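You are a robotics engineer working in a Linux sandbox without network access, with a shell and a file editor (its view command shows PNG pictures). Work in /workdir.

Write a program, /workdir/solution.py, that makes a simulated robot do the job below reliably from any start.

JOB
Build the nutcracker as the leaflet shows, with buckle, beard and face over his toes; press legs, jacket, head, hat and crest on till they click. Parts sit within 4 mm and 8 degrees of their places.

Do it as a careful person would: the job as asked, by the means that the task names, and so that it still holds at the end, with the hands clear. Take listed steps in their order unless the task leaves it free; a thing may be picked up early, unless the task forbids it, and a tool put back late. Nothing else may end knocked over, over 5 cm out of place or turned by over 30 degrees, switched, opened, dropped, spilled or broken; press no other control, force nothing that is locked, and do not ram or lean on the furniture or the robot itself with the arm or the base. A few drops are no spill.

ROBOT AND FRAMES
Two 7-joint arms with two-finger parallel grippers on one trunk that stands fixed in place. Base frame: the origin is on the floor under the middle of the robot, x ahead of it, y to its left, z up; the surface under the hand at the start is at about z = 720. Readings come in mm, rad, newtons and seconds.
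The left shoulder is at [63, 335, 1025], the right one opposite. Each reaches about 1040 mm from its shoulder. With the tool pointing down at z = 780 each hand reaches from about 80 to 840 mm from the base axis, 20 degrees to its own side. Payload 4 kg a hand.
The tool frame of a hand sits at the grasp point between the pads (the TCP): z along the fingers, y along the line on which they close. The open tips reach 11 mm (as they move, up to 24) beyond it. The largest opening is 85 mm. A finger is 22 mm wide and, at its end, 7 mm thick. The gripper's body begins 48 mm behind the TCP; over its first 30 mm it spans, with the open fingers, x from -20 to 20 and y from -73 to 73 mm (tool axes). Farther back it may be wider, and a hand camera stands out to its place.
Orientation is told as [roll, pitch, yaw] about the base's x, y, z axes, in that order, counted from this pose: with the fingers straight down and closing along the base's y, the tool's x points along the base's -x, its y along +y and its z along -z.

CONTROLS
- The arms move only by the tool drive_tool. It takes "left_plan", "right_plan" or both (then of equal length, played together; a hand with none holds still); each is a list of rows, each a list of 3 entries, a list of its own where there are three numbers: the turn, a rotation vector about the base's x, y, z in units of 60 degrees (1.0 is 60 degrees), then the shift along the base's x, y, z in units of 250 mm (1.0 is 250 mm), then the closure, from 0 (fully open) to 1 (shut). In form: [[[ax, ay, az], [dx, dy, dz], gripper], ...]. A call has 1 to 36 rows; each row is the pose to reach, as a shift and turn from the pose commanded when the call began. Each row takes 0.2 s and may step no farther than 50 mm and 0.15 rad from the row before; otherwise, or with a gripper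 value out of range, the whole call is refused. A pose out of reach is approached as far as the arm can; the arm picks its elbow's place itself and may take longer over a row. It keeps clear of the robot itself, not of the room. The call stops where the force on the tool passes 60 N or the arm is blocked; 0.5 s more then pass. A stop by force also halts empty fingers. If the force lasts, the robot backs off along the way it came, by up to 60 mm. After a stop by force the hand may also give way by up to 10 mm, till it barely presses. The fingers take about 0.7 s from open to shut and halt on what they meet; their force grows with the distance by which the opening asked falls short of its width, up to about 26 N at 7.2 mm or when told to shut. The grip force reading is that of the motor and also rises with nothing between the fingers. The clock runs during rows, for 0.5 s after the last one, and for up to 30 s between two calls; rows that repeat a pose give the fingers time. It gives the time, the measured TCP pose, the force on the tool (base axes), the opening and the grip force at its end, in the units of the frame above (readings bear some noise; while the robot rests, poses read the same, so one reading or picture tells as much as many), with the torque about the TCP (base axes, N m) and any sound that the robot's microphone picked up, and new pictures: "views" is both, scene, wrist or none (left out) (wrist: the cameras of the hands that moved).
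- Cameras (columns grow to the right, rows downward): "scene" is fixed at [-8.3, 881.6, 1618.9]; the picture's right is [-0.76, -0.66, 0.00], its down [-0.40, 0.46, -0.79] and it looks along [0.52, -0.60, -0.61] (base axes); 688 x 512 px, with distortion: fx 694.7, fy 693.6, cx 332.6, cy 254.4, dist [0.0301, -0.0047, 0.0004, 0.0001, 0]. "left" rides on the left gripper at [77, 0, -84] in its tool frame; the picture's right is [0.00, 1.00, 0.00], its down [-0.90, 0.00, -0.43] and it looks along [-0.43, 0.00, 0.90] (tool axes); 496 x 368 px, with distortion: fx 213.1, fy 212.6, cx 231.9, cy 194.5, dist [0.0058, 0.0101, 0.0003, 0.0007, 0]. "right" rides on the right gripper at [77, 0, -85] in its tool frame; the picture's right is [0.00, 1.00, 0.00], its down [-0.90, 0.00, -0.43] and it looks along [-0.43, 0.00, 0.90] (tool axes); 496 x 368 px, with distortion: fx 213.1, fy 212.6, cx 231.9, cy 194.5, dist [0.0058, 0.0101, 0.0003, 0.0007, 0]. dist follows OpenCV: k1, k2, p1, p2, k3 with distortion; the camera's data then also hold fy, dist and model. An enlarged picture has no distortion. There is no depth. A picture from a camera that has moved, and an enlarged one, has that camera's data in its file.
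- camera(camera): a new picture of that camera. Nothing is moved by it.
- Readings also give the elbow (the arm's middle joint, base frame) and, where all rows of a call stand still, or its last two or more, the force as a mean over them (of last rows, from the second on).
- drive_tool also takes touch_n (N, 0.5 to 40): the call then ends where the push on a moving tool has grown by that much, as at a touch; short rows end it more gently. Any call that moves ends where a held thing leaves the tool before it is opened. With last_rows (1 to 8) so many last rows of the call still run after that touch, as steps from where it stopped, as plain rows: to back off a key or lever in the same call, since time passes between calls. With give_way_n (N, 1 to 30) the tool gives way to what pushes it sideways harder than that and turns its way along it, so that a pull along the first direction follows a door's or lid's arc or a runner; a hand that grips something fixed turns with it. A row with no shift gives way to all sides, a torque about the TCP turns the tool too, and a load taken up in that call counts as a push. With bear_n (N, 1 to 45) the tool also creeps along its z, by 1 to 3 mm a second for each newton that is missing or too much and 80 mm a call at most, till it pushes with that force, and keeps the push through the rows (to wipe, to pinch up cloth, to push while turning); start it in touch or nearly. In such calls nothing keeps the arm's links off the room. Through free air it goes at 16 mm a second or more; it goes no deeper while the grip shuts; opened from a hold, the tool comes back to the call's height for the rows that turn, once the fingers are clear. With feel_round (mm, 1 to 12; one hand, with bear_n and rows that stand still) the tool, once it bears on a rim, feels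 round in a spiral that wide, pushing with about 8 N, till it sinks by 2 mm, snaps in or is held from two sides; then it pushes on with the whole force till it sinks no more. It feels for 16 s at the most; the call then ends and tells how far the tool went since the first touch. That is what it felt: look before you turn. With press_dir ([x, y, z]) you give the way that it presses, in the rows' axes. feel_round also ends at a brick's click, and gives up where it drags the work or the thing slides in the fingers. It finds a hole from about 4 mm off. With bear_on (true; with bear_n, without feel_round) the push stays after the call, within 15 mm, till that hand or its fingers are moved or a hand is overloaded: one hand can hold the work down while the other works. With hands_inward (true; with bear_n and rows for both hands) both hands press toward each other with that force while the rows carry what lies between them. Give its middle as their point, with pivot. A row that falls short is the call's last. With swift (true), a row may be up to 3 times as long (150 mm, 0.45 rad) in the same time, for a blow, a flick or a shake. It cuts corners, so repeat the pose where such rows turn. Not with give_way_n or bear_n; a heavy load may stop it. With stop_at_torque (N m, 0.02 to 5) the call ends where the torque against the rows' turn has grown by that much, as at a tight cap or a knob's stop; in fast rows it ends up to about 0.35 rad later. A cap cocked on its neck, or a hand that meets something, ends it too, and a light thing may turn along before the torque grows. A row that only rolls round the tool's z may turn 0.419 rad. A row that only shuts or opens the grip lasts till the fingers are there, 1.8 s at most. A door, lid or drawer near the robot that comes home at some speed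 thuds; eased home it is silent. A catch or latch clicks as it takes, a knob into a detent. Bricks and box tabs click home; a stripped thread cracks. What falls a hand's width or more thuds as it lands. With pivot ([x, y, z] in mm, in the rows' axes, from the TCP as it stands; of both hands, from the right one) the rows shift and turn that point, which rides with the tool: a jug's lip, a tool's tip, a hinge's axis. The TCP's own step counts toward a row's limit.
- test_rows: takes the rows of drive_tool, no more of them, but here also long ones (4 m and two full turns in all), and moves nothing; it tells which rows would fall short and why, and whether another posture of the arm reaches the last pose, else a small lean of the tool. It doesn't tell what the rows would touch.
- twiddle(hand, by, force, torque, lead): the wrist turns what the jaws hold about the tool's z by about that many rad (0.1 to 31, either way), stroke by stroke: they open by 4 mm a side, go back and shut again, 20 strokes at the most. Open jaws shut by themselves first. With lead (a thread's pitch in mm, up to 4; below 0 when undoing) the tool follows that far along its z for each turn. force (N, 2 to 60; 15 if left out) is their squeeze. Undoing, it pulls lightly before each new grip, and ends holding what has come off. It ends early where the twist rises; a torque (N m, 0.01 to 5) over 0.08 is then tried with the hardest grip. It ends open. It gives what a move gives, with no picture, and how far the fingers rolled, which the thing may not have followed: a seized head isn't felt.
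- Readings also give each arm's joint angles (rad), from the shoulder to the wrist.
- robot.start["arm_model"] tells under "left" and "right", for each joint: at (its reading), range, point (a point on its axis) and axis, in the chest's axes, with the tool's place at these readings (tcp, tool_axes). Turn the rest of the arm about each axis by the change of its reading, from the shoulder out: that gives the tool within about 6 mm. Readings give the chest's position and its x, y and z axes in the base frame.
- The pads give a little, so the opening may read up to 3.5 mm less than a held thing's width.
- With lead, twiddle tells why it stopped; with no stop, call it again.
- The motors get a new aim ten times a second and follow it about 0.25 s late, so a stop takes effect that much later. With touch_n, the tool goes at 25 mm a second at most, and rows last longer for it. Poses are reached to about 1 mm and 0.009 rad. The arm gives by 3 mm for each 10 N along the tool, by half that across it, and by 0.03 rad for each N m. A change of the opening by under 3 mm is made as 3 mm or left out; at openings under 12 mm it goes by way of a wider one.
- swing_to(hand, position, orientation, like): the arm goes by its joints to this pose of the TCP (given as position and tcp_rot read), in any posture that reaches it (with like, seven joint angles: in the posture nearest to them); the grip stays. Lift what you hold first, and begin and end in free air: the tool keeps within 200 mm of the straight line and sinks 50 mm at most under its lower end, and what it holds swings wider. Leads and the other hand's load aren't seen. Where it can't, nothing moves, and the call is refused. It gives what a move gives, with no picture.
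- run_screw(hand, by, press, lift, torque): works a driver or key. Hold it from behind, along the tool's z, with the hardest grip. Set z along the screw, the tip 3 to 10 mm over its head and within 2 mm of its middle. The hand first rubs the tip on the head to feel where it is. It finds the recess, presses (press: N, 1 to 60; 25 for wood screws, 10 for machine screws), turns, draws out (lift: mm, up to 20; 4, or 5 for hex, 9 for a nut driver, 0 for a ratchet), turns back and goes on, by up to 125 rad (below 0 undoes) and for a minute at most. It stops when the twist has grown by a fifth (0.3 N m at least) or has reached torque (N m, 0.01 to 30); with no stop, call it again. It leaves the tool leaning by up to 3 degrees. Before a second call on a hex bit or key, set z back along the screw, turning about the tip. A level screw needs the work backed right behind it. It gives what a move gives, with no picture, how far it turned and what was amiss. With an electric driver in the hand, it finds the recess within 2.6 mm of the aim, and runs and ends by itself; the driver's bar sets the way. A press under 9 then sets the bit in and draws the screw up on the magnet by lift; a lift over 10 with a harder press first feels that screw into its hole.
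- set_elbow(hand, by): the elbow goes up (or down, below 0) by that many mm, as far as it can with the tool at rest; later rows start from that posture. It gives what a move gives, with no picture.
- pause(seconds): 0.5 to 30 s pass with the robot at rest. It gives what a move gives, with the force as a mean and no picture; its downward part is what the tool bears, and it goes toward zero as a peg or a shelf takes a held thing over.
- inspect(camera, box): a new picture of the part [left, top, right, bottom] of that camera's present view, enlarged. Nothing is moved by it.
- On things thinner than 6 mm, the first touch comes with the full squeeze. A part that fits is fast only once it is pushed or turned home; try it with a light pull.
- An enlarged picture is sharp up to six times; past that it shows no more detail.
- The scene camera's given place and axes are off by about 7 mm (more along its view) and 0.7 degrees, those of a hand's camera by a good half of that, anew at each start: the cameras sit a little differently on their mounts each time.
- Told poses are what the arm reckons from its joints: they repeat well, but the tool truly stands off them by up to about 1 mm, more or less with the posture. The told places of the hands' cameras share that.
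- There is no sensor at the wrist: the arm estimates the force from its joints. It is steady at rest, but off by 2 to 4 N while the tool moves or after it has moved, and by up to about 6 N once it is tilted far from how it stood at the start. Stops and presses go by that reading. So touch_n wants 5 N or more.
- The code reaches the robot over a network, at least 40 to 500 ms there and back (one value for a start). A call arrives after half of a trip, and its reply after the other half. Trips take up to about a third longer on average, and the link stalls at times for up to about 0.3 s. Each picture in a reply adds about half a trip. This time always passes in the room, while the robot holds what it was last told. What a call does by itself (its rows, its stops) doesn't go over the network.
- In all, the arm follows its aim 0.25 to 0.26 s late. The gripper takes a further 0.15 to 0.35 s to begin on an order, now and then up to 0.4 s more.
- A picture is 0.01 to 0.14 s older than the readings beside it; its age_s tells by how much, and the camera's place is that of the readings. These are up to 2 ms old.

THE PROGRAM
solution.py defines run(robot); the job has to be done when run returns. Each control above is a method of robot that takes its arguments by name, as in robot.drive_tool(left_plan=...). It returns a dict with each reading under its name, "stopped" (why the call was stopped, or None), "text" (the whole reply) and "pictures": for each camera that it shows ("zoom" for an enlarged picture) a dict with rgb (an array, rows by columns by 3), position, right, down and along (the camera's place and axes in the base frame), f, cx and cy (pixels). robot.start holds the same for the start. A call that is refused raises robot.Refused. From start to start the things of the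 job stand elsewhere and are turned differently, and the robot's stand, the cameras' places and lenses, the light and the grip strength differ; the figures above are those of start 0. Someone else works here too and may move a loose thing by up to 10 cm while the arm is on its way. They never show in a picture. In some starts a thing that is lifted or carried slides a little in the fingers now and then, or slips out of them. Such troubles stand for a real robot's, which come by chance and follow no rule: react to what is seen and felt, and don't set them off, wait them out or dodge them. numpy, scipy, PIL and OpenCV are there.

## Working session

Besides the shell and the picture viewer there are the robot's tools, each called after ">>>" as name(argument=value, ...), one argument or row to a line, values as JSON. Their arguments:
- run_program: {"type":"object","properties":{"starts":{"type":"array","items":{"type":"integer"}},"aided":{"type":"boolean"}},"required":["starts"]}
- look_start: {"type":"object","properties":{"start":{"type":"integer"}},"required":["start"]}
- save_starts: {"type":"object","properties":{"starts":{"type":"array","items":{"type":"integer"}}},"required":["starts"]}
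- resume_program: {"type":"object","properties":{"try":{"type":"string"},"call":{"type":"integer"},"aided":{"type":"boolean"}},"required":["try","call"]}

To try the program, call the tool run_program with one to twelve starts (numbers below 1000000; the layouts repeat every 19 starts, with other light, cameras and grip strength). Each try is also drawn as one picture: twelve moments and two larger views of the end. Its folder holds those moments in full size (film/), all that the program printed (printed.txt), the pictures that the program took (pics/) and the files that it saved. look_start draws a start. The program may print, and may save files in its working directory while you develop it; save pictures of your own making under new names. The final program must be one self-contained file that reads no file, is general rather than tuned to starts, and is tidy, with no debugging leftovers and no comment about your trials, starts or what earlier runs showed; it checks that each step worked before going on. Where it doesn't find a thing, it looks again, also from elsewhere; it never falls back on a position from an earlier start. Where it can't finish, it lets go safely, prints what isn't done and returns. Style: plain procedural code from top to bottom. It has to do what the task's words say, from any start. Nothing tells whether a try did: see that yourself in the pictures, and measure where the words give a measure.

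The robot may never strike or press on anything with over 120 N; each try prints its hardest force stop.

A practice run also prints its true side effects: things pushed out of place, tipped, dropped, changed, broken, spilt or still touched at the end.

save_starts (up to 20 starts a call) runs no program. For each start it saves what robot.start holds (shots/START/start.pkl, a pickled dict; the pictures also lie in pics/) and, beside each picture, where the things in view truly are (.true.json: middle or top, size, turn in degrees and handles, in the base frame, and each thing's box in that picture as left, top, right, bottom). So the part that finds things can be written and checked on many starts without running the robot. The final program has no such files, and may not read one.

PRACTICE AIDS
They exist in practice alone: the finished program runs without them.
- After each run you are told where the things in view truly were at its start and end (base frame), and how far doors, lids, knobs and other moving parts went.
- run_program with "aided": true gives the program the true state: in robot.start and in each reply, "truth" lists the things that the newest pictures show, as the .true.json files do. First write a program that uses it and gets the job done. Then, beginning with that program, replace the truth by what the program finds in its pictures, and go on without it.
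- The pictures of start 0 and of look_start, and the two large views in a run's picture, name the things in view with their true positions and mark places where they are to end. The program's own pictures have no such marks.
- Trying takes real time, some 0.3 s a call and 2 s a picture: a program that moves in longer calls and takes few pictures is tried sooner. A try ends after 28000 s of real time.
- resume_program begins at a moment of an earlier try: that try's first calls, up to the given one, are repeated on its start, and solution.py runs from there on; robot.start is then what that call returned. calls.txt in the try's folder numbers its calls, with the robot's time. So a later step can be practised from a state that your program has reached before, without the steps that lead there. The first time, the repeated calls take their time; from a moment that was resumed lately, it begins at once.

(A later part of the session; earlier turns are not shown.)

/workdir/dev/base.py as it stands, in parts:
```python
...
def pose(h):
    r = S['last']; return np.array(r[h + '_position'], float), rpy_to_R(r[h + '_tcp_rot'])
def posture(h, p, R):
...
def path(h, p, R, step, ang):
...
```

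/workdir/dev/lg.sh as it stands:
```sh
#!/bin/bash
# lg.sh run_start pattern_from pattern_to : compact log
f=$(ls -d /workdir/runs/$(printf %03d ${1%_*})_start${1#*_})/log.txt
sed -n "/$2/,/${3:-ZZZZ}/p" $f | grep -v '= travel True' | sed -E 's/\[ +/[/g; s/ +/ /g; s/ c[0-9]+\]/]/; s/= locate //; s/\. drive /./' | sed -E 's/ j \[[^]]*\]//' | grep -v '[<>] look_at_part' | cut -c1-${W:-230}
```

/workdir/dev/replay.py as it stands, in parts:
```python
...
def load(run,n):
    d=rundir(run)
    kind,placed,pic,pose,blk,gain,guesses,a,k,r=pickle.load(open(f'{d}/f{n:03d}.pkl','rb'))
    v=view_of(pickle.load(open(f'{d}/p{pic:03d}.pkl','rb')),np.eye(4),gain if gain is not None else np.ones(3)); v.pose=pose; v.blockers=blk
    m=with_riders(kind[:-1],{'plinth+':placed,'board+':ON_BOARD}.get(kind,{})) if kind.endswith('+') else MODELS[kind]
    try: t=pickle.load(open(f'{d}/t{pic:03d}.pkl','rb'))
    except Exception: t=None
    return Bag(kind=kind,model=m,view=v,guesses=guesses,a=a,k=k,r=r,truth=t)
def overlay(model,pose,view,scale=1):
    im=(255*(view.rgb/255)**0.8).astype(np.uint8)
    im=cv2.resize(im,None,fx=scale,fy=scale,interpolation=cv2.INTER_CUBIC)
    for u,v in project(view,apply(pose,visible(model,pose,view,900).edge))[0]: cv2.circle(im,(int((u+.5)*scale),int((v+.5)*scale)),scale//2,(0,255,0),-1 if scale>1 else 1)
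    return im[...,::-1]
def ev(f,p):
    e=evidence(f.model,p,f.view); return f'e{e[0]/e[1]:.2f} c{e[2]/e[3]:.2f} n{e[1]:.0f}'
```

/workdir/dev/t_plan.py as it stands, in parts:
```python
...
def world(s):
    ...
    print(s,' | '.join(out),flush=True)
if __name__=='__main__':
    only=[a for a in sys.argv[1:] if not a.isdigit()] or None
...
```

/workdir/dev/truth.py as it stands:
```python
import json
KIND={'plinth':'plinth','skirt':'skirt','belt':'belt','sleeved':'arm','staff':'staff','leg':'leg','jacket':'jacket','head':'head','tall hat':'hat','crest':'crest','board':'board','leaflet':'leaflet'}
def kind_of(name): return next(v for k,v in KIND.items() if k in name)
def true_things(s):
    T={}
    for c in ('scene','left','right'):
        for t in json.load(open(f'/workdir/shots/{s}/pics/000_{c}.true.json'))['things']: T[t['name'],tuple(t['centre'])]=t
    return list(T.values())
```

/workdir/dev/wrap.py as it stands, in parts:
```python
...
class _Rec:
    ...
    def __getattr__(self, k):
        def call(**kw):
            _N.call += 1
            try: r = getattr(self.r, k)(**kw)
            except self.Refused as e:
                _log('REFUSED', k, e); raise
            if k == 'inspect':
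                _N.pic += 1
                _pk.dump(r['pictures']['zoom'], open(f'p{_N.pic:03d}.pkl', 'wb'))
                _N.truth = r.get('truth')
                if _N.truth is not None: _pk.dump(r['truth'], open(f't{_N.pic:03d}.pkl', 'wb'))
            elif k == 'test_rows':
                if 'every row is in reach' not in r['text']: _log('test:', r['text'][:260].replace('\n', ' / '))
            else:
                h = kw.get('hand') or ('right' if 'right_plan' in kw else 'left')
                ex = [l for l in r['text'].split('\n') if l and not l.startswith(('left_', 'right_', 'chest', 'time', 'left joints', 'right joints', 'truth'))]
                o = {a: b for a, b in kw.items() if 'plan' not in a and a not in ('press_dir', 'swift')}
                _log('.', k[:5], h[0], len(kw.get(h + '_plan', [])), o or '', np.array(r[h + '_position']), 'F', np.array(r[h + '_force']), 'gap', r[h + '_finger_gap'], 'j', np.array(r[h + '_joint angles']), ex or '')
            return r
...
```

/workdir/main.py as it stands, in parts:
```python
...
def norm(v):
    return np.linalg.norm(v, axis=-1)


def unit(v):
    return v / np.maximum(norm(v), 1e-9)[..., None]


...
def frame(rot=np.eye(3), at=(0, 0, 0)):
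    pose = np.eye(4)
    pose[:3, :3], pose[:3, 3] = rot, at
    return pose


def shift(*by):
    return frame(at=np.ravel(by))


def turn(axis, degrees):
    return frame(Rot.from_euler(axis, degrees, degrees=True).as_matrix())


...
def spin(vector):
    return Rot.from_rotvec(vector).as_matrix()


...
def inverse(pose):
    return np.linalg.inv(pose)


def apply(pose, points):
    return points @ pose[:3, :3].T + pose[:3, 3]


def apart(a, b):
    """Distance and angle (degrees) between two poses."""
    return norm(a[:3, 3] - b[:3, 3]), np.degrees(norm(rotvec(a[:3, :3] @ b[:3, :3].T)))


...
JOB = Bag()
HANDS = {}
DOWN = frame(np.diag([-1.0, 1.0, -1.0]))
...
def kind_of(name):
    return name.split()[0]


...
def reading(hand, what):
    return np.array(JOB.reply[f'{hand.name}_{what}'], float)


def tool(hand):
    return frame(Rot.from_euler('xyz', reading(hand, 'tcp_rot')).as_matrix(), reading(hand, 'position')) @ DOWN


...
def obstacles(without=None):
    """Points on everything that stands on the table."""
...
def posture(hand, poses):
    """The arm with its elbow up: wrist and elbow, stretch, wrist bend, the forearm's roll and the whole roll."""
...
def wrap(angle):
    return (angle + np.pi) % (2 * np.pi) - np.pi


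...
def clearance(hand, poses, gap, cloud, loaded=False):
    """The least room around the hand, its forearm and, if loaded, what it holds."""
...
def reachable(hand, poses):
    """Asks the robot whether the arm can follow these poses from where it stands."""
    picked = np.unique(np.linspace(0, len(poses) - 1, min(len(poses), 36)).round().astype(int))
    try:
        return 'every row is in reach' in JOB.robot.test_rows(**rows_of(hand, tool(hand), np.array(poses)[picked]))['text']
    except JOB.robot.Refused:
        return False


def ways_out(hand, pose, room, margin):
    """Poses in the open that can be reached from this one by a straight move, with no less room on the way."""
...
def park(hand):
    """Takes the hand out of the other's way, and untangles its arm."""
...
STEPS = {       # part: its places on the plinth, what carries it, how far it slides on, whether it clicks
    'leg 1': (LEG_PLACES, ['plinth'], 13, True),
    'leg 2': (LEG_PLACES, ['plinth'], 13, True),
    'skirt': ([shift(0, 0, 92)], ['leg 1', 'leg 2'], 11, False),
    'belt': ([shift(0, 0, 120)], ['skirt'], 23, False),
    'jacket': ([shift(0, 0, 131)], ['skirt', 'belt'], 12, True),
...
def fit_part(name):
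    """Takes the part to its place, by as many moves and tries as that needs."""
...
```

View /tmp/a.png

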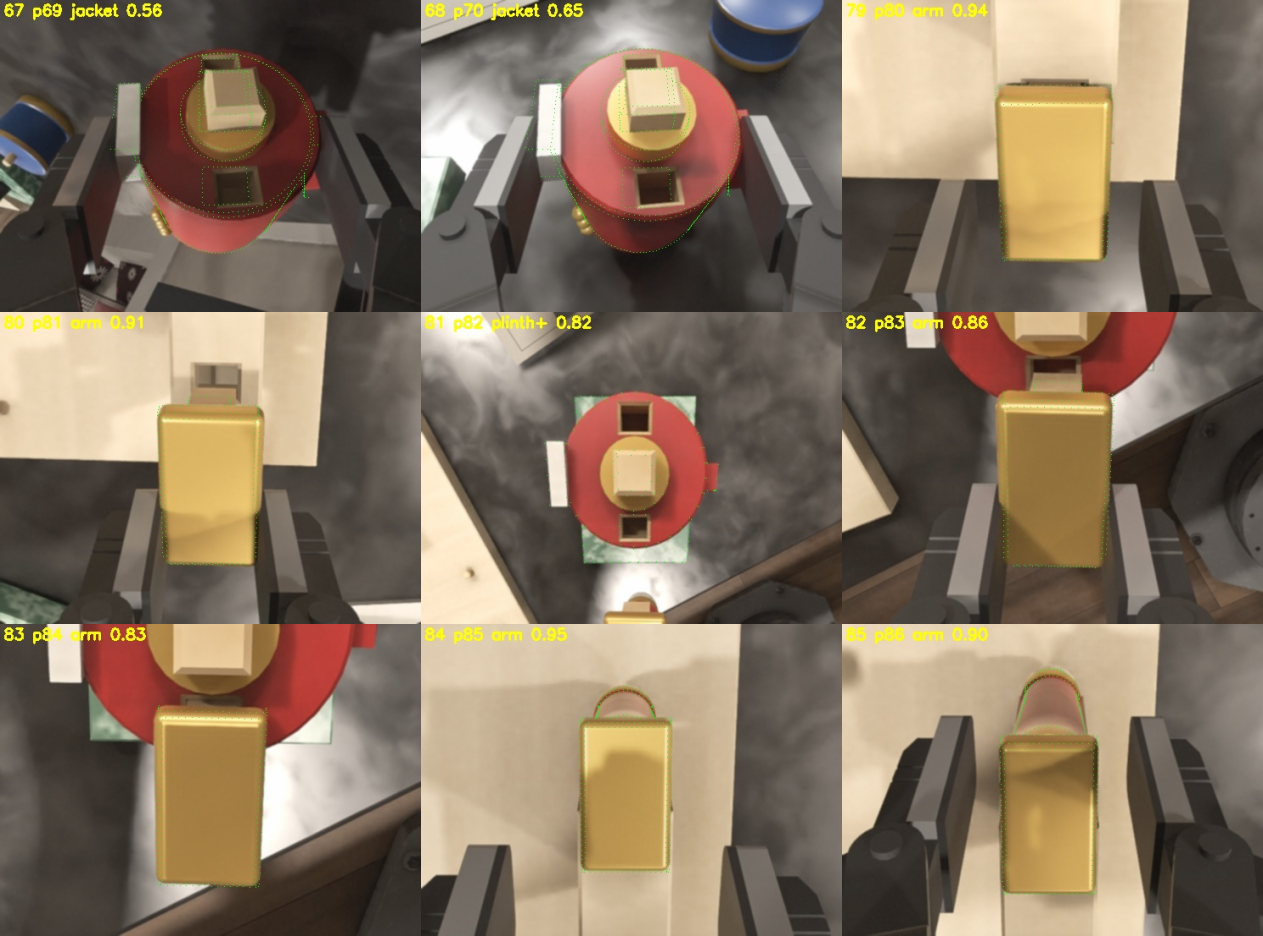

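```bash
cd /workdir; W=125 dev/lg.sh 17_2 'fit_part leg 1' | grep -v -E '^\[[0-9]+ t[0-9]+\] \.' | grep -E 'fit_part|plan|put_on (home|bl|None)|sits_right [TF]|False|test:|search|lose' | sed -E 's/ at \[[^]]*\]//; s/ end .*//; s/ t[0-9]+\]/]/' | uniq -c | sed 's/^ *//' | head -120 | paste -sd' ' | fold -w 4000
```

```text
1 [74] > fit_part leg 1 1 [74] = plan leg 1 left w25.1 lean0 tilt 12 goal 0 1 [82] = plan leg 1 left w23.9 lean0 tilt 12 goal 4 1 [96] < put_on home 1 [97] < sits_right True 1 [97] > fit_part leg 2 1 [97] = plan leg 2 left w25.1 lean0 tilt 12 goal 0 1 [106] = plan leg 2 left w23.9 lean0 tilt 12 goal 13 1 [118] < put_on home 1 [119] < sits_right True 1 [119] > fit_part skirt 1 [119] = plan skirt right w18.0 lean0 tilt 0 goal 0 1 [129] = plan skirt right w18.1 lean0 tilt 0 goal 0 1 [139] < put_on home 1 [140] < sits_right True 1 [140] > fit_part belt 1 [140] = plan belt left w51.9 lean0 tilt 0 goal 0 1 [150] = plan belt left w52.7 lean0 tilt 0 goal 0 1 [162] < put_on home 1 [163] < sits_right True 1 [163] > fit_part jacket 1 [163] = plan jacket right w67.2 lean0 tilt 24 goal 0 1 [174] = plan jacket right w67.6 lean0 tilt 63 goal 0 1 [180] = plan jacket right w67.6 lean0 tilt 63 goal 0 1 [191] < put_on home 1 [192] < sits_right True 1 [192] > fit_part arm 1 1 [192] = plan arm 1 left w21.6 lean0 tilt 22 goal 1 1 [204] = plan arm 1 left w22.1 lean0 tilt 25 goal 1 1 [215] < put_on home 1 [216] < sits_right True 1 [216] > fit_part arm 2 1 [216] = plan arm 2 left w21.6 lean0 tilt 15 goal 0 1 [226] = plan arm 2 left w22.5 lean0 tilt 8 goal 0 1 [236] < put_on home 1 [237] < sits_right False 1 [237] = plan arm 2 left w21.6 lean0 tilt 12 goal 0 1 [246] = plan arm 2 left w22.1 lean0 tilt 12 goal 0 1 [252] = plan arm 2 left w22.1 lean0 tilt 2 goal 0 1 [258] = plan arm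 2 left w22.1 lean0 tilt 8 goal 0 1 [268] < put_on blocked 1 [268] = plan arm 2 left w22.1 lean0 tilt 8 goal 0 1 [278] < put_on blocked 1 [278] = plan arm 2 left w22.1 lean0 tilt 8 goal 0 1 [288] < put_on blocked 1 [288] = plan arm 2 left w22.1 lean0 tilt 8 goal 0 1 [298] < put_on blocked 1 [298] = plan arm 2 left w22.1 lean0 tilt 8 goal 0 1 [308] < put_on blocked 1 [308] = plan arm 2 left w22.1 lean0 tilt 8 goal 0 1 [318] < put_on blocked 1 [318] = plan arm 2 left w22.1 lean0 tilt 8 goal 0 1 [328] < put_on blocked 1 [328] = plan arm 2 left w22.1 lean0 tilt 8 goal 0 1 [338] < put_on blocked 1 [338] = plan arm 2 left w22.1 lean0 tilt 9 goal 0 1 [349] < put_on home 1 [350] < sits_right False 1 [350] = plan arm 2 left w21.6 lean0 tilt 12 goal 0 1 [359] = plan arm 2 left w22.1 lean0 tilt 9 goal 0 1 [365] = plan arm 2 left w22.1 lean0 tilt 4 goal 0 1 [376] < put_on home 1 [377] < sits_right True 1 [377] > fit_part head 1 [377] = plan head right w47.9 lean0 tilt 12 goal 0 1 [388] = plan head right w47.7 lean0 tilt 12 goal 0 1 [402] < put_on home 1 [403] < sits_right True 1 [403] > fit_part hat 1 [403] = plan hat right w56.1 lean0 tilt 12 goal 19 1 [413] = plan hat right w55.6 lean0 tilt 12 goal 9 1 [426] < put_on home 1 [427] < sits_right True 1 [427] > fit_part crest 1 [427] = plan crest right w18.9 lean0 tilt 7 goal 20 1 [436] = plan crest right w18.9 lean0 tilt 90 goal 20 1 [446] < put_on home 1 [447] < sits_right True 1 [447] > fit_part staff 1 [447] = plan staff right w8.8 lean0 tilt 76 goal 9 1 [457] = plan staff right w8.8 lean0 tilt 76 goal 12 1 [457] = travel False right 1 [457] = plan staff right w8.8 lean0 tilt 76 goal 12 1 [457] = travel False right 1 [457] = plan staff right w8.8 lean0 tilt 76 goal 12 1 [457] = travel False right 1 [457] = plan staff right w8.8 lean0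 tilt 76 goal 12 1 [457] = travel False right 1 [457] = plan staff right w8.8 lean0 tilt 76 goal 12 1 [457] = travel False right 1 [457] = plan staff right w8.8 lean0 tilt 76 goal 12 1 [457] = travel False right 1 [457] = plan staff right w8.8 lean0 tilt 76 goal 12 1 [457] = travel False right 1 [457] = plan staff right w8.8 lean0 tilt 76 goal 12 1 [457] = travel False right 1 [457] = plan staff right w8.8 lean0 tilt 76 goal 12 1 [457] = travel False right 1 [457] = plan staff right w8.8 lean0 tilt 76 goal 12 1 [457] = travel False right 1 [457] = plan staff right w8.8 lean0 tilt 76 goal 12 1 [457] = travel False right 1 [457] = plan staff right w8.8 lean0 tilt 76 goal 12 1 [457] = travel False right 1 [457] 
= plan staff right w8.8 lean0 tilt 76 goal 12 1 [457] = travel False right 1 [457] = plan staff right w8.8 lean0 tilt 76 goal 12 1 [457] = travel False right 1 [457] = plan staff right w8.8 lean0 tilt 76 goal 12 1 [457] = travel False right 1 [457] = plan staff right w8.8 lean0 tilt 76 goal 12 1 [457] = travel False right 1 [457] = plan staff right w8.8 lean0 tilt 76 goal 12 1 [457] = travel False right 1 [457] = plan staff right w8.8 lean0 tilt 76 goal 12 1 [457] = travel False right 1 [457] = plan staff right w8.8 lean0 tilt 76 goal 12 1 [457] = travel False right 1 [457] = plan staff right w8.8 lean0 tilt 76 goal 12 1 [457] = travel False right
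```

```bash
cd /workdir; cat > dev/errs.py <<'E'
import sys,re,glob,numpy as np
# errs.py run_start ... : fits that are off the truth (after the bearings)
for r in sys.argv[1:]:
    a,b=r.split('_'); L=open(f'/workdir/runs/{int(a):03d}_start{b}/log.txt').read().split('\n')
    on=False; n=0; out=[]
    for i,l in enumerate(L):
        on|='fit_part' in l
        m=re.search(r'locate (f\d+) p\d+ (\S+) q(\S+) .*ERR \[(.*)\] yaw (\S+) tilt (\d+)/(\d+)',l)
        if m and on:
            n+=1; e=np.array(m[4].split(),float); lying=int(m[7])>45
            if np.abs(e).max()>1.7 or (abs(int(m[5]))>3 and not lying) or abs(int(m[6])-int(m[7]))>2 or float(m[3])<0.7:
                ctx='H' if 'look_at_load' in L[i+1] else 'S' if 'sits_right' in L[i+1] else ''
                out.append(f"{m[1]}{ctx} {m[2]} q{m[3]} {' '.join('%.1f'%x for x in e)} y{m[5]} t{m[6]}/{m[7]}")
    print(r,n,'fits;',' | '.join(out))
E
python3 dev/errs.py 17_0 17_2
```

```text
17_0 55 fits; f62 jacket q0.27 -24.8 1.2 1.4 y-83 t87/86 | f67H jacket q0.56 -1.9 4.2 -0.5 y2 t87/87 | f68H jacket q0.65 -0.7 -0.1 0.8 y-5 t2/4 | f80H arm q0.91 -2.7 -5.1 -5.2 y0 t3/3 | f82H arm q0.86 -2.2 3.0 -4.1 y-1 t1/4 | f83S arm q0.83 -3.2 2.1 -3.8 y-1 t1/6
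17_2 105 fits; f59 plinth+ q0.82 0.8 -0.4 1.8 y-1 t0/0 | f61 plinth+ q0.82 0.9 -0.1 1.9 y-1 t0/0 | f66H arm q0.93 0.1 -0.2 -1.8 y1 t2/3 | f69S arm q0.97 1.4 -1.8 0.5 y1 t1/4 | f71 arm q0.92 0.0 -1.2 1.9 y1 t4/3 | f72H arm q0.93 -0.4 -3.3 0.9 y1 t7/3 | f74H arm q0.89 2.2 -4.4 1.5 y2 t2/4 | f75S arm q0.86 -3.0 1.0 -3.1 y0 t0/4 | f76 arm q0.88 -2.7 1.0 -4.1 y1 t1/4 | f77 arm q0.89 -4.9 2.8 -4.2 y0 t3/4 | f78H arm q0.84 -5.5 2.6 -5.9 y0 t2/4 | f80H arm q0.91 2.3 -2.1 2.0 y1 t10/6 | f82H arm q0.91 -3.8 2.3 -6.1 y1 t5/4 | f84H arm q0.88 -4.5 1.8 -6.0 y0 t1/2 | f86H arm q0.88 -4.1 2.1 -6.4 y1 t1/2 | f88H arm q0.88 -4.2 2.2 -6.9 y1 t0/2 | f90H arm q0.86 -4.6 2.3 -6.2 y0 t1/2 | f92H arm q0.87 -4.3 2.1 -6.3 y0 t0/3 | f94H arm q0.88 -4.1 2.9 -5.9 y-0 t0/2 | f96H arm q0.87 -4.0 2.2 -6.6 y0 t0/3 | f98H arm q0.87 -4.4 2.1 -6.2 y0 t0/3 | f100H arm q0.87 -4.8 2.9 -6.2 y-0 t1/3 | f101S arm q0.92 -4.8 1.6 -5.7 y1 t0/4 | f102 arm q0.92 -3.2 0.6 -6.8 y0 t3/4 | f103 arm q0.89 -4.8 2.3 -5.4 y0 t1/4 | f106H arm q0.89 3.2 -2.8 2.2 y-0 t6/1 | f108H arm q0.91 3.2 -2.3 2.1 y1 t1/4 | f109S arm q0.84 0.7 0.5 2.8 y1 t3/4 | f110 head q0.94 1.5 -0.9 1.0 y-4 t0/0 | f111 head q0.94 1.5 -0.9 1.0 y-4 t0/0 | f112 head q0.89 1.8 -0.6 0.8 y-6 t0/0 | f113H head q0.85 0.5 -0.9 0.1 y-7 t0/0 | f115H head q0.89 -0.4 -0.7 -0.5 y-6 t0/1 | f116S head q0.89 -0.9 -1.0 0.3 y-5 t1/0 | f129H crest q0.85 0.6 2.0 2.4 y0 t2/1 | f130S crest q0.89 -0.0 1.5 2.9 y0 t2/0 | f131 staff q0.85 -1.4 -3.7 1.7 y-0 t0/0
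```

```bash
cd /workdir; cat > /tmp/v.py <<'E'
import sys; sys.path.insert(0,'/workdir/dev')
from replay import *
ims=[]
for run,n in (('17_0',80),('17_2',88),('17_2',110),('17_2',113)):
    f=load(run,n)
    if n==80:
        p=f.guesses[0]; print(ev(f,p),ev(f,f.r.pose)); ims.append(overlay(f.model,p,f.view,2)[60:700,150:800])
    else: ims.append(overlay(f.model,f.r.pose,f.view,2)[60:700,150:800])
cv2.imwrite('/tmp/a.png',np.vstack([np.hstack(ims[:2]),np.hstack(ims[2:])]))
E
python3 /tmp/v.py
```

```text
e0.68 c0.98 n182 e0.85 c1.00 n189
```

View /tmp/a.png

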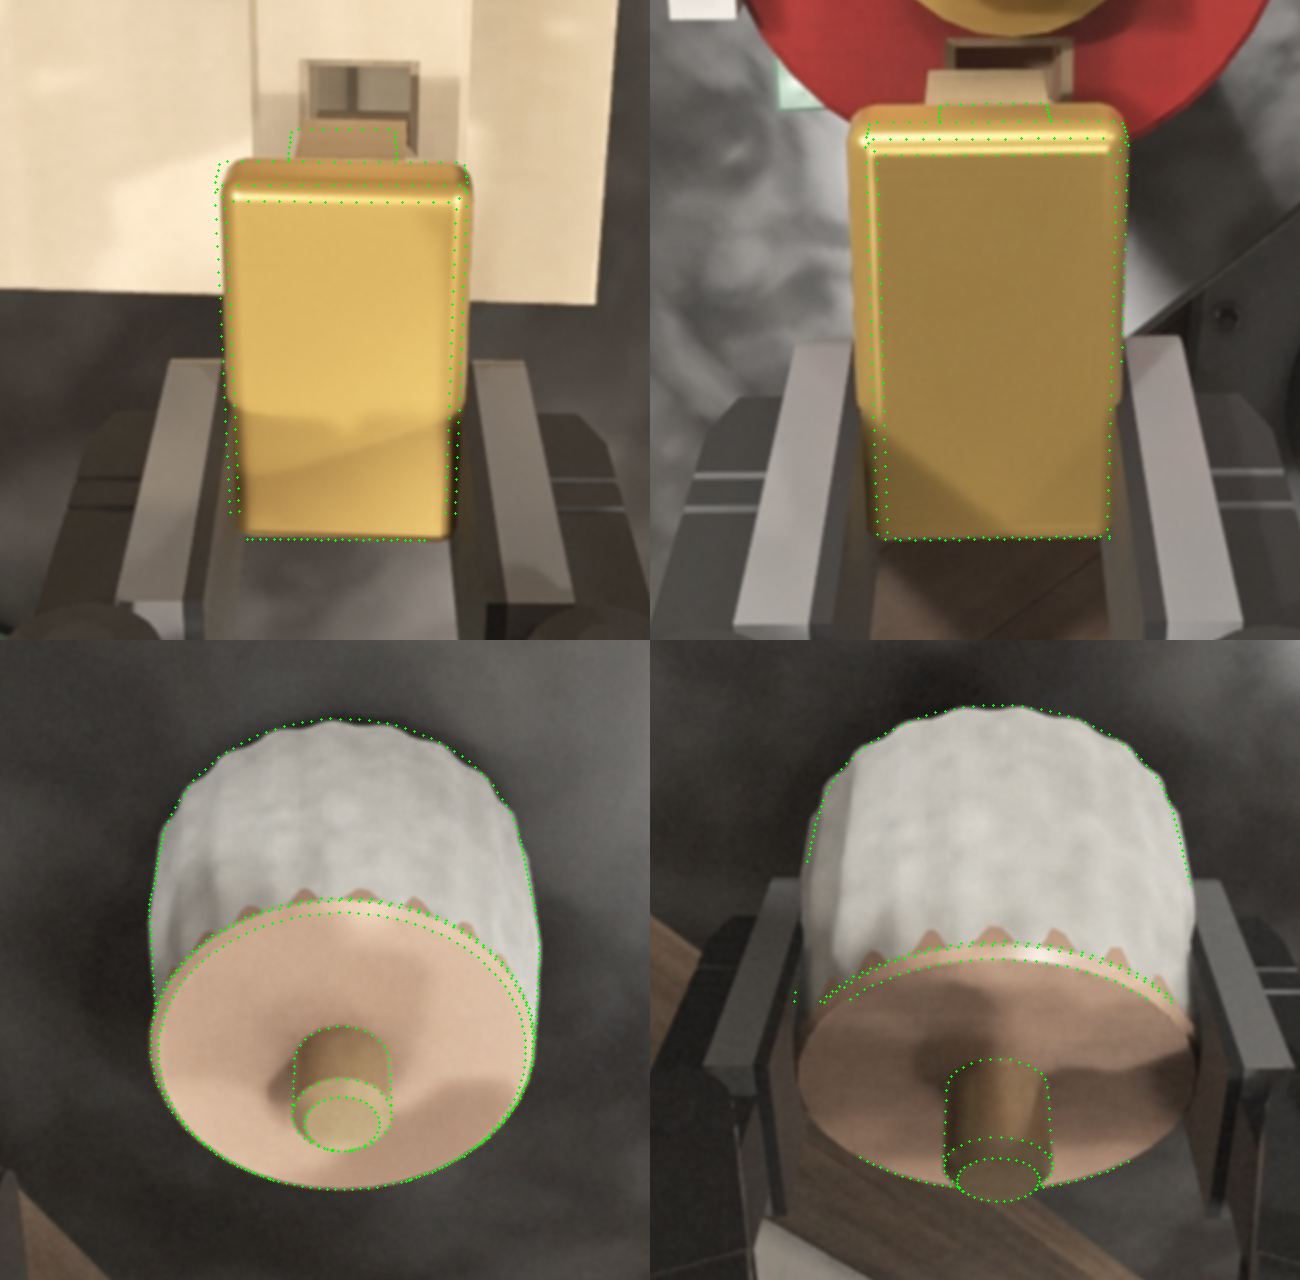

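```bash
cd /workdir; cat > /tmp/v.py <<'E'
import sys,re; sys.path.insert(0,'/workdir/dev')
from replay import *
ims=[]
for d in sorted(glob.glob('runs/01[2-7]*')):
    run=d[5:8]+'_'+d.split('start')[1]
    try: L=open(d+'/log.txt').read()
    except: continue
    for m in re.finditer(r'locate f(\d+) p\d+ head q(\S+) .*ERR \[(.*)\] yaw (\S+)',L):
        if float(m[2])<0.7: continue
        try: f=load(run,int(m[1]))
        except Exception as e: continue
        eye=apply(inverse(f.r.pose),f.view.pose[:3,3])-[0,0,25]
        az=np.degrees(np.arctan2(eye[0],-eye[1])); el=np.degrees(np.arcsin(unit(eye)[2]))
        print(run,m[1],m[2],'az%.0f el%.0f d%.0f'%(az,el,norm(eye)),'yawerr',m[4])
        if abs(az)<100: ims.append(overlay(f.model,f.r.pose,f.view,2)[100:640,220:760])
cv2.imwrite('/tmp/a.png',np.hstack(ims[:3]))
E
python3 /tmp/v.py; ls runs/00[2-7]*/ | grep -i head | head
```

```text
017_2 110 0.94 az-145 el52 d181 yawerr -4
017_2 111 0.94 az-145 el52 d181 yawerr -4
017_2 112 0.89 az-148 el40 d126 yawerr -6
017_2 113 0.85 az-149 el39 d127 yawerr -7
017_2 115 0.89 az-148 el39 d128 yawerr -6
017_2 116 0.89 az-150 el49 d173 yawerr -5
head0.pkl
head0.png
head1.pkl
head1.png
head2.pkl
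head2.png
head_own.pkl
head_own.png
head_side0.pkl
head_side0.pngTraceback (most recent call last):
  File "/tmp/v.py", line 16, in <module>
    cv2.imwrite('/tmp/a.png',np.hstack(ims[:3]))
                             ~~~~~~~~~^^^^^^^^^
    return _nx.concatenate(arrs, 1, dtype=dtype, casting=casting)
           ~~~~~~~~~~~~~~~^^^^^^^^^^^^^^^^^^^^^^^^^^^^^^^^^^^^^^^
ValueError: need at least one array to concatenate
```

View /tmp/a.png

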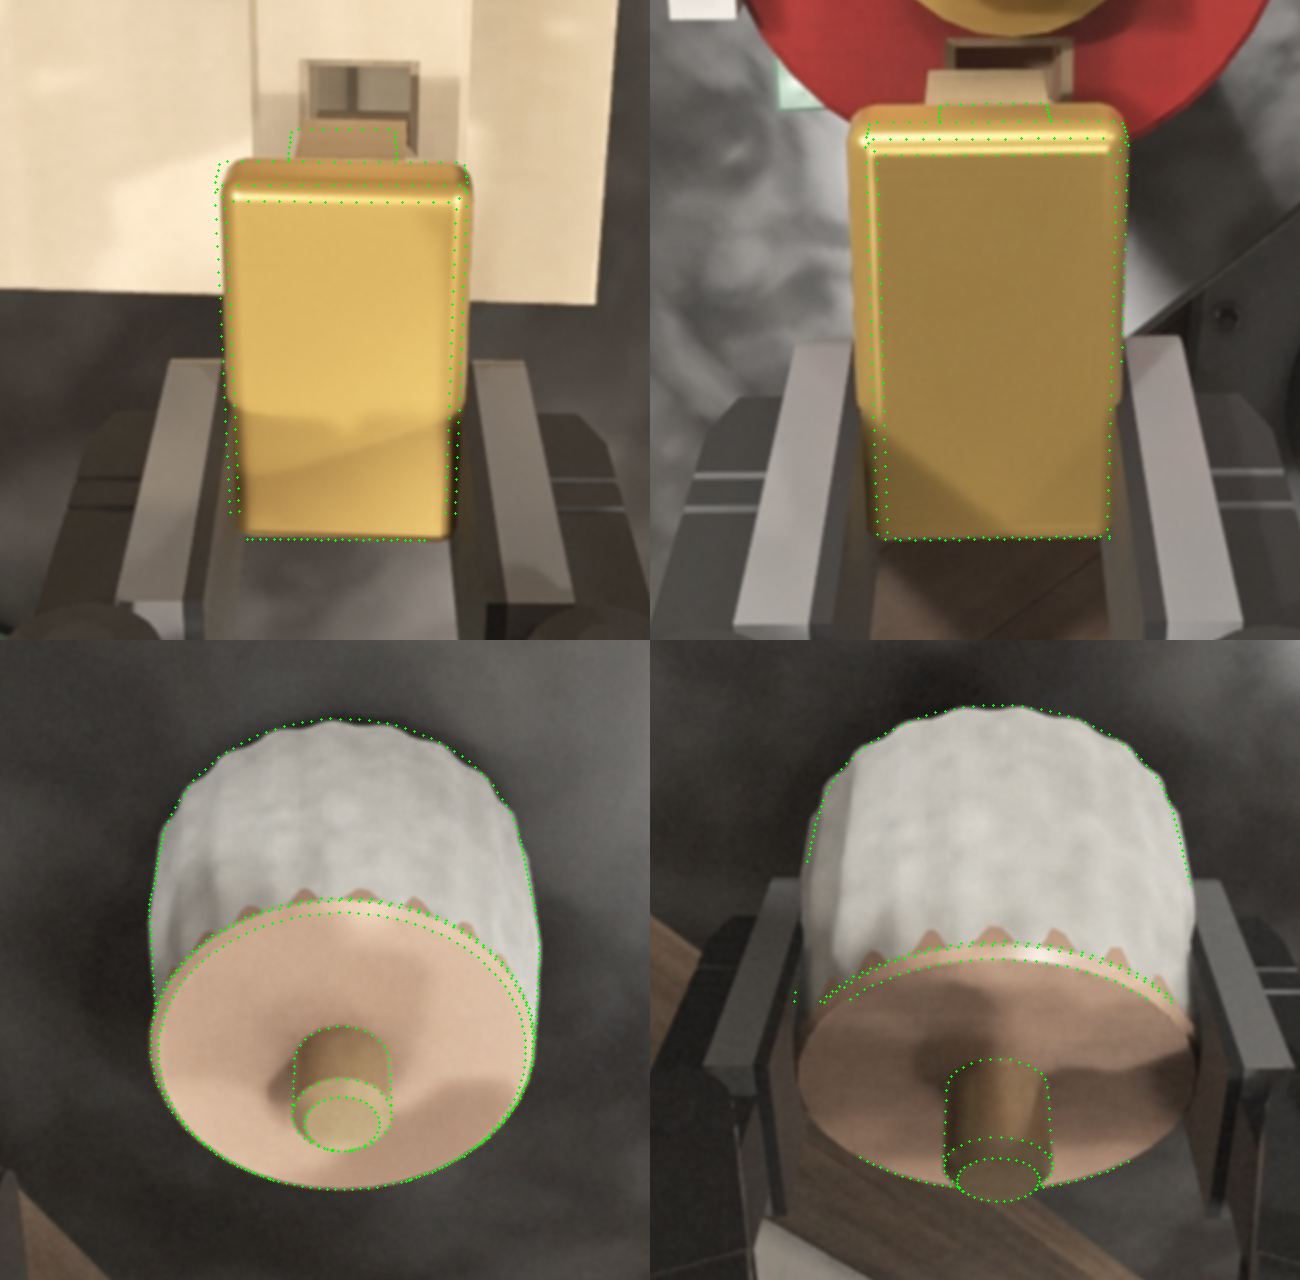

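```bash
cd /workdir; python3 -c "
import cv2,numpy as np,glob
fs=sorted(glob.glob('runs/00*/head*.png')); print(fs)
ims=[cv2.resize(cv2.imread(f),(372,276)) for f in fs][:9]
while len(ims)%3: ims.append(ims[0]*0)
cv2.imwrite('/tmp/a.png',np.vstack([np.hstack(ims[i:i+3]) for i in range(0,len(ims),3)]))"; grep -h "head+ q0.[6-9]" runs/01[2-7]*/log.txt | sed -E 's/.*head\+//; s/ +/ /g' | cut -c1-120; cat dev/dims.py | head -40
```

```text
['runs/003_start0/head0.png', 'runs/003_start0/head1.png', 'runs/003_start0/head2.png', 'runs/005_start3/head_own.png', 'runs/005_start3/head_side0.png', 'runs/005_start3/head_side1.png', 'runs/005_start3/head_under.png']
 q0.78 e0.74 c0.85 n324 [ 591.9 -304. 722.6][ -0. -0.1 146.8] ERR [-2. -0.4 3.1] yaw -0 tilt 0/0
 q0.72 e0.80 c0.62 n324 [ 669.2 -250.8 722. ][ -0.3 -0.2 -44. ] ERR [-0.1 -2.1 2.5] yaw 0 tilt 0/0
 q0.80 e0.81 c0.78 n324 [ 672. -366.4 722.5][ -0.2 0.3 -130.2] ERR [1.5 0.7 3. ] yaw -1 tilt 0/0
 q0.60 e0.58 c0.64 n324 [473.5 720. 750. ]zyz[ 4.2 99.3 -48.6] ERR [-318.1 992.6 1.2] yaw -97 tilt 99/0
 q0.65 e0.59 c0.76 n324 [473.2 719.7 750.1]zyz[ 4.9 99.6 -52.3] ERR [-318.4 992.8 1.3] yaw -95 tilt 100/0
 q0.89 e0.92 c0.86 n325 [ 763.5 -332.4 720.1][ 0.2 0.1 -54.9] ERR [0.8 0.4 0.6] yaw 0 tilt 0/0
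 q0.90 e0.93 c0.85 n325 [ 762.7 -332.2 720. ][ -0. 0.1 -55. ] ERR [0.2 0.6 0.5] yaw 0 tilt 0/0
 q0.92 e0.92 c0.90 n325 [ 763.3 -332.5 720.2][ 0. 0.1 -54.9] ERR [0.7 0.3 0.7] yaw 0 tilt 0/0
 q0.85 e0.76 c0.99 n325 [ 606.6 -343.8 720.3][ 0. 0.1 -58.9] ERR [1.9 0.2 0.8] yaw 0 tilt 0/0
import sys, pickle, json, glob
sys.path.insert(0, '/workdir/dev')
from geo import *
SPEC = dict(
 skirt=(dict(r0=29, zb=4.8, r1=28.5, z1=11.3, r2=25, h=28, p=9, H=51, c=1.5, s=14.5, hr=5.3), lambda d: [
    turned('gold', (d.r0, 0), (d.r0, d.zb)), turned('red', (d.r0, d.zb), (d.r1, d.z1), (d.r2, d.h)),
    squared('wood', (d.p, d.p, d.h), (d.p, d.p, d.H - d.c), (d.p - d.c, d.p - d.c, d.H)),
    turned('hole', (d.hr, 0), at=(d.s, 0), sides=12), turned('hole', (d.hr, 0), at=(-d.s, 0), sides=12)]),
 hat=(dict(r0=26, zb=7.5, r1=25, z1=8.8, r2=27.5, z2=34.7, r3=28, z3=39, r4=26.8, h=40, p=3.5, H=49, c=1.2, hr=7.3), lambda d: [
    turned('gold', (d.r0, 0), (d.r0, d.zb)), turned('blue', (d.r0, d.zb), (d.r1, d.z1), (d.r2, d.z2)), turned('gold', (d.r2, d.z2), (d.r3, d.z3)), turned('blue', (d.r3, d.z3), (d.r4, d.h)),
    turned('wood', (d.p, d.h), (d.p, d.H - d.c), (d.p - d.c, d.H), sides=12), turned('hole', (d.hr, 0), sides=16)]),
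 head=(dict(r0=23.5, r1=24, h=42, c0=1.2, p=6, H=53, c=1.5, nw=3.6, nz=18, ny=31, nt=30, hs=8, w0=27, w1=27, w2=24.5, wz0=1.3, wz1=20, wz2=39.4), lambda d: [
    turned('white', (d.w0, d.wz0), (d.w1, d.wz1), (d.w2, d.wz2), sides=20, arc=(-15, 195)),
    turned('skin', (d.r0 - d.c0, 0), (d.r0, d.c0), (d.r1, d.h - d.c0), (d.r1 - d.c0, d.h)),
    squared('skin', (d.nw, (d.ny - 20) / 2, d.nz, -(d.ny + 20) / 2), (1.5, 2, d.nt, -22)),
    turned('wood', (d.p, d.h), (d.p, d.H - d.c), (d.p - d.c, d.H), sides=16), squared('hole', (d.hs, d.hs, 0))]),
 jacket=(dict(r0=25, r1=28, h=58, c0=1, rc=12, zc=66, p=7, H=77, c=1.5, hs=10.5, sx=19, sa=5, sb=5, lw=5, ly0=39.5, ly1=29.5, lt=3, lz0=3, lz1=52, bw=10, bz1=64, bz0=44, bzp=28, by=-30, bt=3), lambda d: [
    turned('red', (d.r0 - d.c0, 0), (d.r0, d.c0), (d.r1, d.h - d.c0), (d.r1 - d.c0, d.h)), turned('gold', (d.rc, d.h), (d.rc, d.zc), sides=24),
    squared('wood', (d.p, d.p, d.zc), (d.p, d.p, d.H - d.c), (d.p - d.c, d.p - d.c, d.H)), squared('hole', (d.hs, d.hs, 0)),
    squared('hole', (d.sa, d.sb, d.h), at=(d.sx, 0)), squared('hole', (d.sa, d.sb, d.h), at=(-d.sx, 0)),
    squared('red', (d.lw, d.lt, d.lz0, d.ly0), (d.lw, d.lt, d.lz1, d.ly1)),
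    squared('white', (1, d.bt, d.bzp, d.by + 2), (d.bw, d.bt, d.bz0, d.by), (d.bw, d.bt, d.bz1, d.by))]),
 crest=(dict(r0=9, z0=9.4, r1=6.3, z1=12.3, r2=9, z2=15.5, r3=9.6, z3=20, r4=7, z4=25, r5=2, H=28, hr=4.9), lambda d: [
    turned('gold', (d.r0, 0), (d.r0, d.z0), (d.r1, d.z1), (d.r2, d.z2), (d.r3, d.z3), (d.r4, d.z4), (d.r5, d.H), sides=20), turned('hole', (d.hr, 0), sides=12)]),
 plinth=(dict(a=65, b=47, h=24, c0=1, s=14.5, py=0, p=4, H=37, c=1.2, hx=-47, hy=-28, hr=5.5, tx=14.5, ty=-24, tr=9.5, th=12.2, ov=1.16), lambda d: [
    squared('green', (d.a, d.b, 0), (d.a, d.b, d.h - d.c0), (d.a - d.c0, d.b - d.c0, d.h)), turned('hole', (d.hr, d.h), at=(d.hx, d.hy), sides=12)] +
    [turned('wood', (d.p, d.h), (d.p, d.H - d.c), (d.p - d.c, d.H), at=(k * d.s, d.py), sides=12) for k in (1, -1)] +
    [turned('black', (d.tr, d.h), (d.tr * .92, d.h + .38 * d.th), (d.tr * .71, d.h + .71 * d.th), (d.tr * .38, d.h + .92 * d.th), (.5, d.h + d.th), at=(k * d.tx, d.ty), sides=20, oval=d.ov) for k in (1, -1)]),
 leg=(dict(r0=11.7, z0=6.5, r1=10.6, z1=14, r2=12.2, z2=36.5, rb=13, z3=41, z4=42, r3=11.5, r4=12.5, h=68, p=4, H=79, c=1.3, hr=5.3), lambda d: [
    turned('black', (d.r0, 0), (d.r0, d.z0), (d.r1, d.z1), (d.r2, d.z2), sides=24), turned('gold', (d.rb, d.z2), (d.rb, d.z3), (d.r3, d.z4), sides=24), turned('white', (d.r3, d.z4), (d.r4, d.h), sides=24),
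    turned('wood', (d.p, d.h), (d.p, d.H - d.c), (d.p - d.c, d.H), sides=12), turned('hole', (d.hr, 0), sides=12)]),
 belt=(dict(r=26, h=11, c0=0.8, hs=9.4, hb=10.5, bw=8, by=-27, bt=1.5, bz0=0.5, bz1=10.5), lambda d: [
    turned('black', (d.r - d.c0, 0), (d.r, d.c0), (d.r, d.h - d.c0), (d.r - d.c0, d.h)), squared('hole', (d.hs, d.hs, d.h)), squared('hole', (d.hb, d.hb, 0)),
    squared('gold', (d.bw, d.bt, d.bz0), (d.bw, d.bt, d.bz1), at=(0, d.by))]),
 arm=(dict(ex=18.5, ey=10.5, ez=6.5, sx=7.8, r0=10.5, z0=-7, r1=8.5, z1=-61, rc=9, z2=-68, rh=7.5, z3=-76, px=-13, pa=4, pb=4, pz=-10), lambda d: [
    squared('gold', (d.ex, d.ey, 0), (d.ex, d.ey, d.ez)), turned('gold', (d.r0, d.z0), (d.r0, 0), at=(d.sx, 0), sides=20), turned('red', (d.r1, d.z1), (d.r0, d.z0), at=(d.sx, 0), sides=20),
    turned('gold', (d.rc, d.z2), (d.rc, d.z1), at=(d.sx, 0), sides=20), turned('white', (d.rh * .6, d.z3), (d.rh, d.z3 + 3), (d.rh * .9, d.z2), at=(d.sx, 0), sides=20)]),
 staff=(dict(r=4.3, z0=136, r1=6.8, z1=149, r2=4.2, z2=151.5, r3=9, z3=157, z4=163, r4=3, H=171), lambda d: [
    turned('white', (d.r, 17), (d.r, d.z0), sides=16), turned('gold', (d.r1, d.z0), (d.r1, d.z1), (d.r2, d.z2), (d.r3, d.z3), (d.r3, d.z4), (d.r4, d.H), sides=20)]),
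 board=(dict(a=85, b=115, h=21, c0=1, px=22, py=12, pc=75, H=110), lambda d: [
```

View /tmp/a.png

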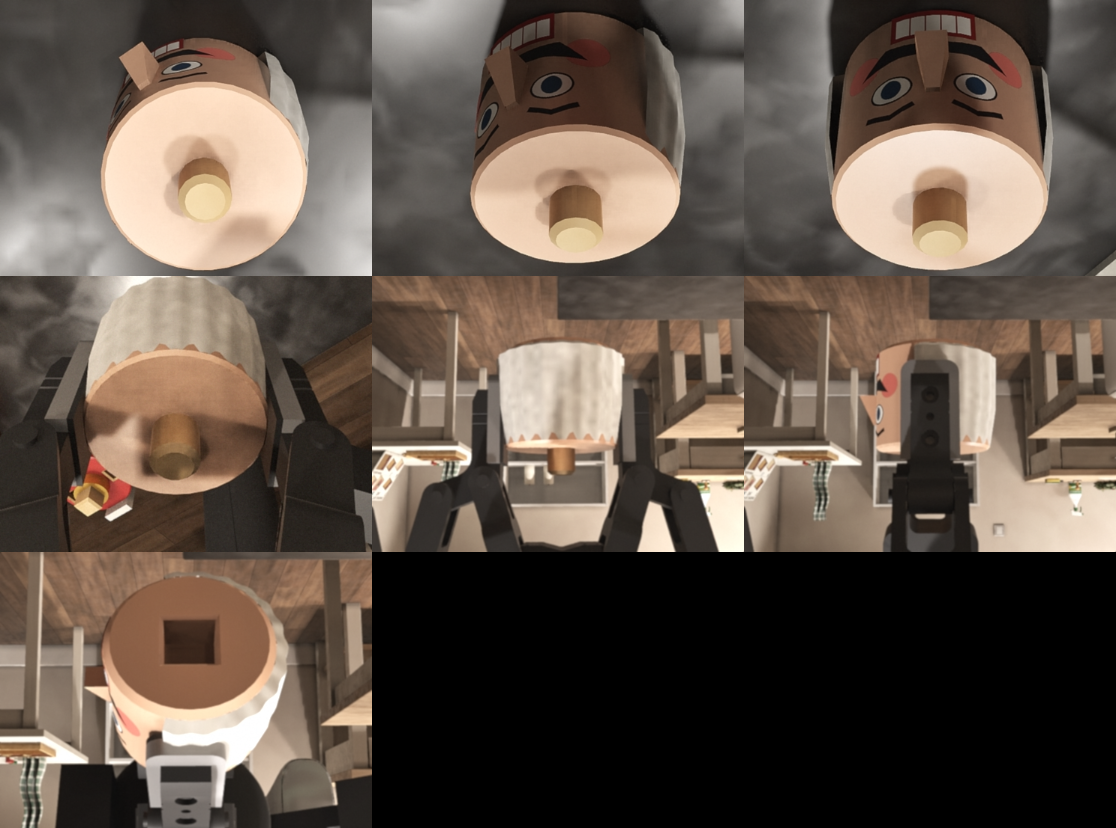

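```bash
cd /workdir; cat > dev/t_flow.py <<'E'
"""Runs the real step logic on a kinematic stand-in (no pictures, no physics)."""
import sys,time,pickle; sys.path.insert(0,'/workdir'); sys.path.insert(0,'/workdir/dev')
import main as M
from main import *
from t_plan import world
np.set_printoptions(precision=0,suppress=True,linewidth=200)
LOG=[]; ST=Bag(width=0,far=0)
class Fake:
    class Refused(Exception): pass
    def __init__(s): s.r=dict(JOB.reply,stopped=None,text=''); s.tw={h:None for h in HANDS}
    def put(s,h,T):
        tw=posture(HANDS[h],T).twist; s.tw[h]=tw if s.tw[h] is None else s.tw[h]+wrap(tw-s.tw[h])
        s.r[h+'_position']=T[:3,3].tolist(); s.r[h+'_tcp_rot']=Rot.from_matrix((T@DOWN)[:3,:3]).as_euler('xyz').tolist()
        s.r[h+'_joint angles']=[0,.5,0,1.5,0,1,HANDS[h].side*s.tw[h]]
    def drive_tool(s,**k):
        h='left' if 'left_plan' in k else 'right'; T0=tool(HANDS[h]); s.r=dict(s.r,text='')
        last=T0
        for a,d,g in k[h+'_plan']:
            T=frame(spin(np.array(a)*np.radians(60))@T0[:3,:3],T0[:3,3]+np.array(d)*250); s.put(h,T); ST.far+=apart(T,last)[0]; last=T
        s.r[h+'_finger_gap']=ST.width if g==1 else 85*(1-g)
        if 'bear_n' in k: s.r['text']='snap'
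        return s.r
    def test_rows(s,**k): return dict(text='every row is in reach')
    def pause(s,**k): return s.r
    def swing_to(s,hand,position,orientation,like): s.tw[hand]=None; s.put(hand,frame(Rot.from_euler('xyz',orientation).as_matrix(),position)@DOWN); LOG.append('swing'); return s.r
M.look_at_part=lambda hand,name,*a:True
M.look_at_load=lambda hand,*a:True
M.measure_figure=lambda hand,place,c:JOB.poses['plinth']@place
def _sits(hand,name,place): JOB.poses[name]=JOB.poses['plinth']@place; return True
M.sits_right=_sits
_plan,_travel=M.plan,M.travel
def plan(name,goals,holder=None):
    m=_plan(name,goals,holder)
    if m and not holder:
        ST.width=m.width; LOG.append(f"{m.hand.name[0]}{m.width:.0f}/{np.degrees(np.arccos(-m.grasp[2,2].clip(-1,1))):.0f}"+(f'L{m.lean}' if m.lean else '')+('h' if m.goal is None else ''))
    return m
def travel(hand,goal,*a,**k):
    r=_travel(hand,goal,*a,**k)
    if not r:
        LOG.append('X'+sys._getframe(1).f_code.co_name)
        if DEBUG: pickle.dump((vars(JOB)|dict(robot=None),HANDS,hand.name,goal),open('/tmp/fail.pkl','wb')); raise SystemExit(' '.join(LOG))
    return r
M.plan,M.travel=plan,travel
DEBUG='-d' in sys.argv
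def sim(s,only):
    world(s); JOB.robot=Fake(); LOG.clear(); t0=time.time(); ST.far=0
    for h in HANDS.values(): JOB.robot.put(h.name,shift(575,300*h.side,1025)@turn('y',-28)@turn('z',180)@DOWN)
    JOB.reply=JOB.robot.r
    try:
        for name in STEPS:
            if only and kind_of(name) not in only:
                JOB.placed[name]=STEPS[name][0][name.endswith('2')]; JOB.poses[name]=JOB.poses['plinth']@JOB.placed[name]; continue
            LOG.append('|'+name[:3]); M.fit_part(name)
        for h in HANDS.values(): M.park(h)
    except GiveUp as e: LOG.append('GIVEUP '+str(e))
    out=[]
    for x in LOG:
        if out and out[-1].rstrip('+')==x: out[-1]+='+'
        else: out.append(x)
    print(s,' '.join(out)[:420],f'({time.time()-t0:.0f}s {ST.far/1000:.0f}m)',flush=True)
if __name__=='__main__':
    only=[a for a in sys.argv[1:] if a.isalpha()]
    for s in [int(a) for a in sys.argv[1:] if a.isdigit()] or range(19): sim(s,only)
E
OMP_NUM_THREADS=1 python3 dev/t_flow.py 2 staff -d; cat > /tmp/dbg.py <<'E'
import sys,pickle; sys.path.insert(0,'/workdir')
from main import *
np.set_printoptions(precision=1,suppress=True,linewidth=200)
j,h,n,goal=pickle.load(open('/tmp/fail.pkl','rb')); vars(JOB).update(j); HANDS.update(h); hand=HANDS[n]
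cloud=obstacles(hand.load); gap=max(hand.opening,reading(hand,'finger_gap'))
room=lambda p: clearance(hand,p,gap,cloud,hand.load is not None)
for nm,p in (('start',tool(hand)),('goal',goal)):
    a=posture(hand,p); print(nm,p[:3,3],'z',p[:3,2].round(2).tolist(),'room',room(p[None]),'stretch %.0f bend %.2f roll %.2f twist %.2f'%(a.stretch,a.bend,a.roll,a.twist),[len(ways_out(hand,p,room,m)) for m in (22,10)])
E
python3 /tmp/dbg.py
```

```text
start [620.2 278.9 827.4] z [0.41, 0.88, -0.24] room [12.5] stretch 563 bend 0.87 roll 2.53 twist -0.31 [33, 35]
goal [705.  -56.2 825.4] z [-0.1, 0.96, -0.24] room [2.2] stretch 687 bend 1.54 roll 1.29 twist -0.90 [0, 0]|sta r9/76 Xput_on
```

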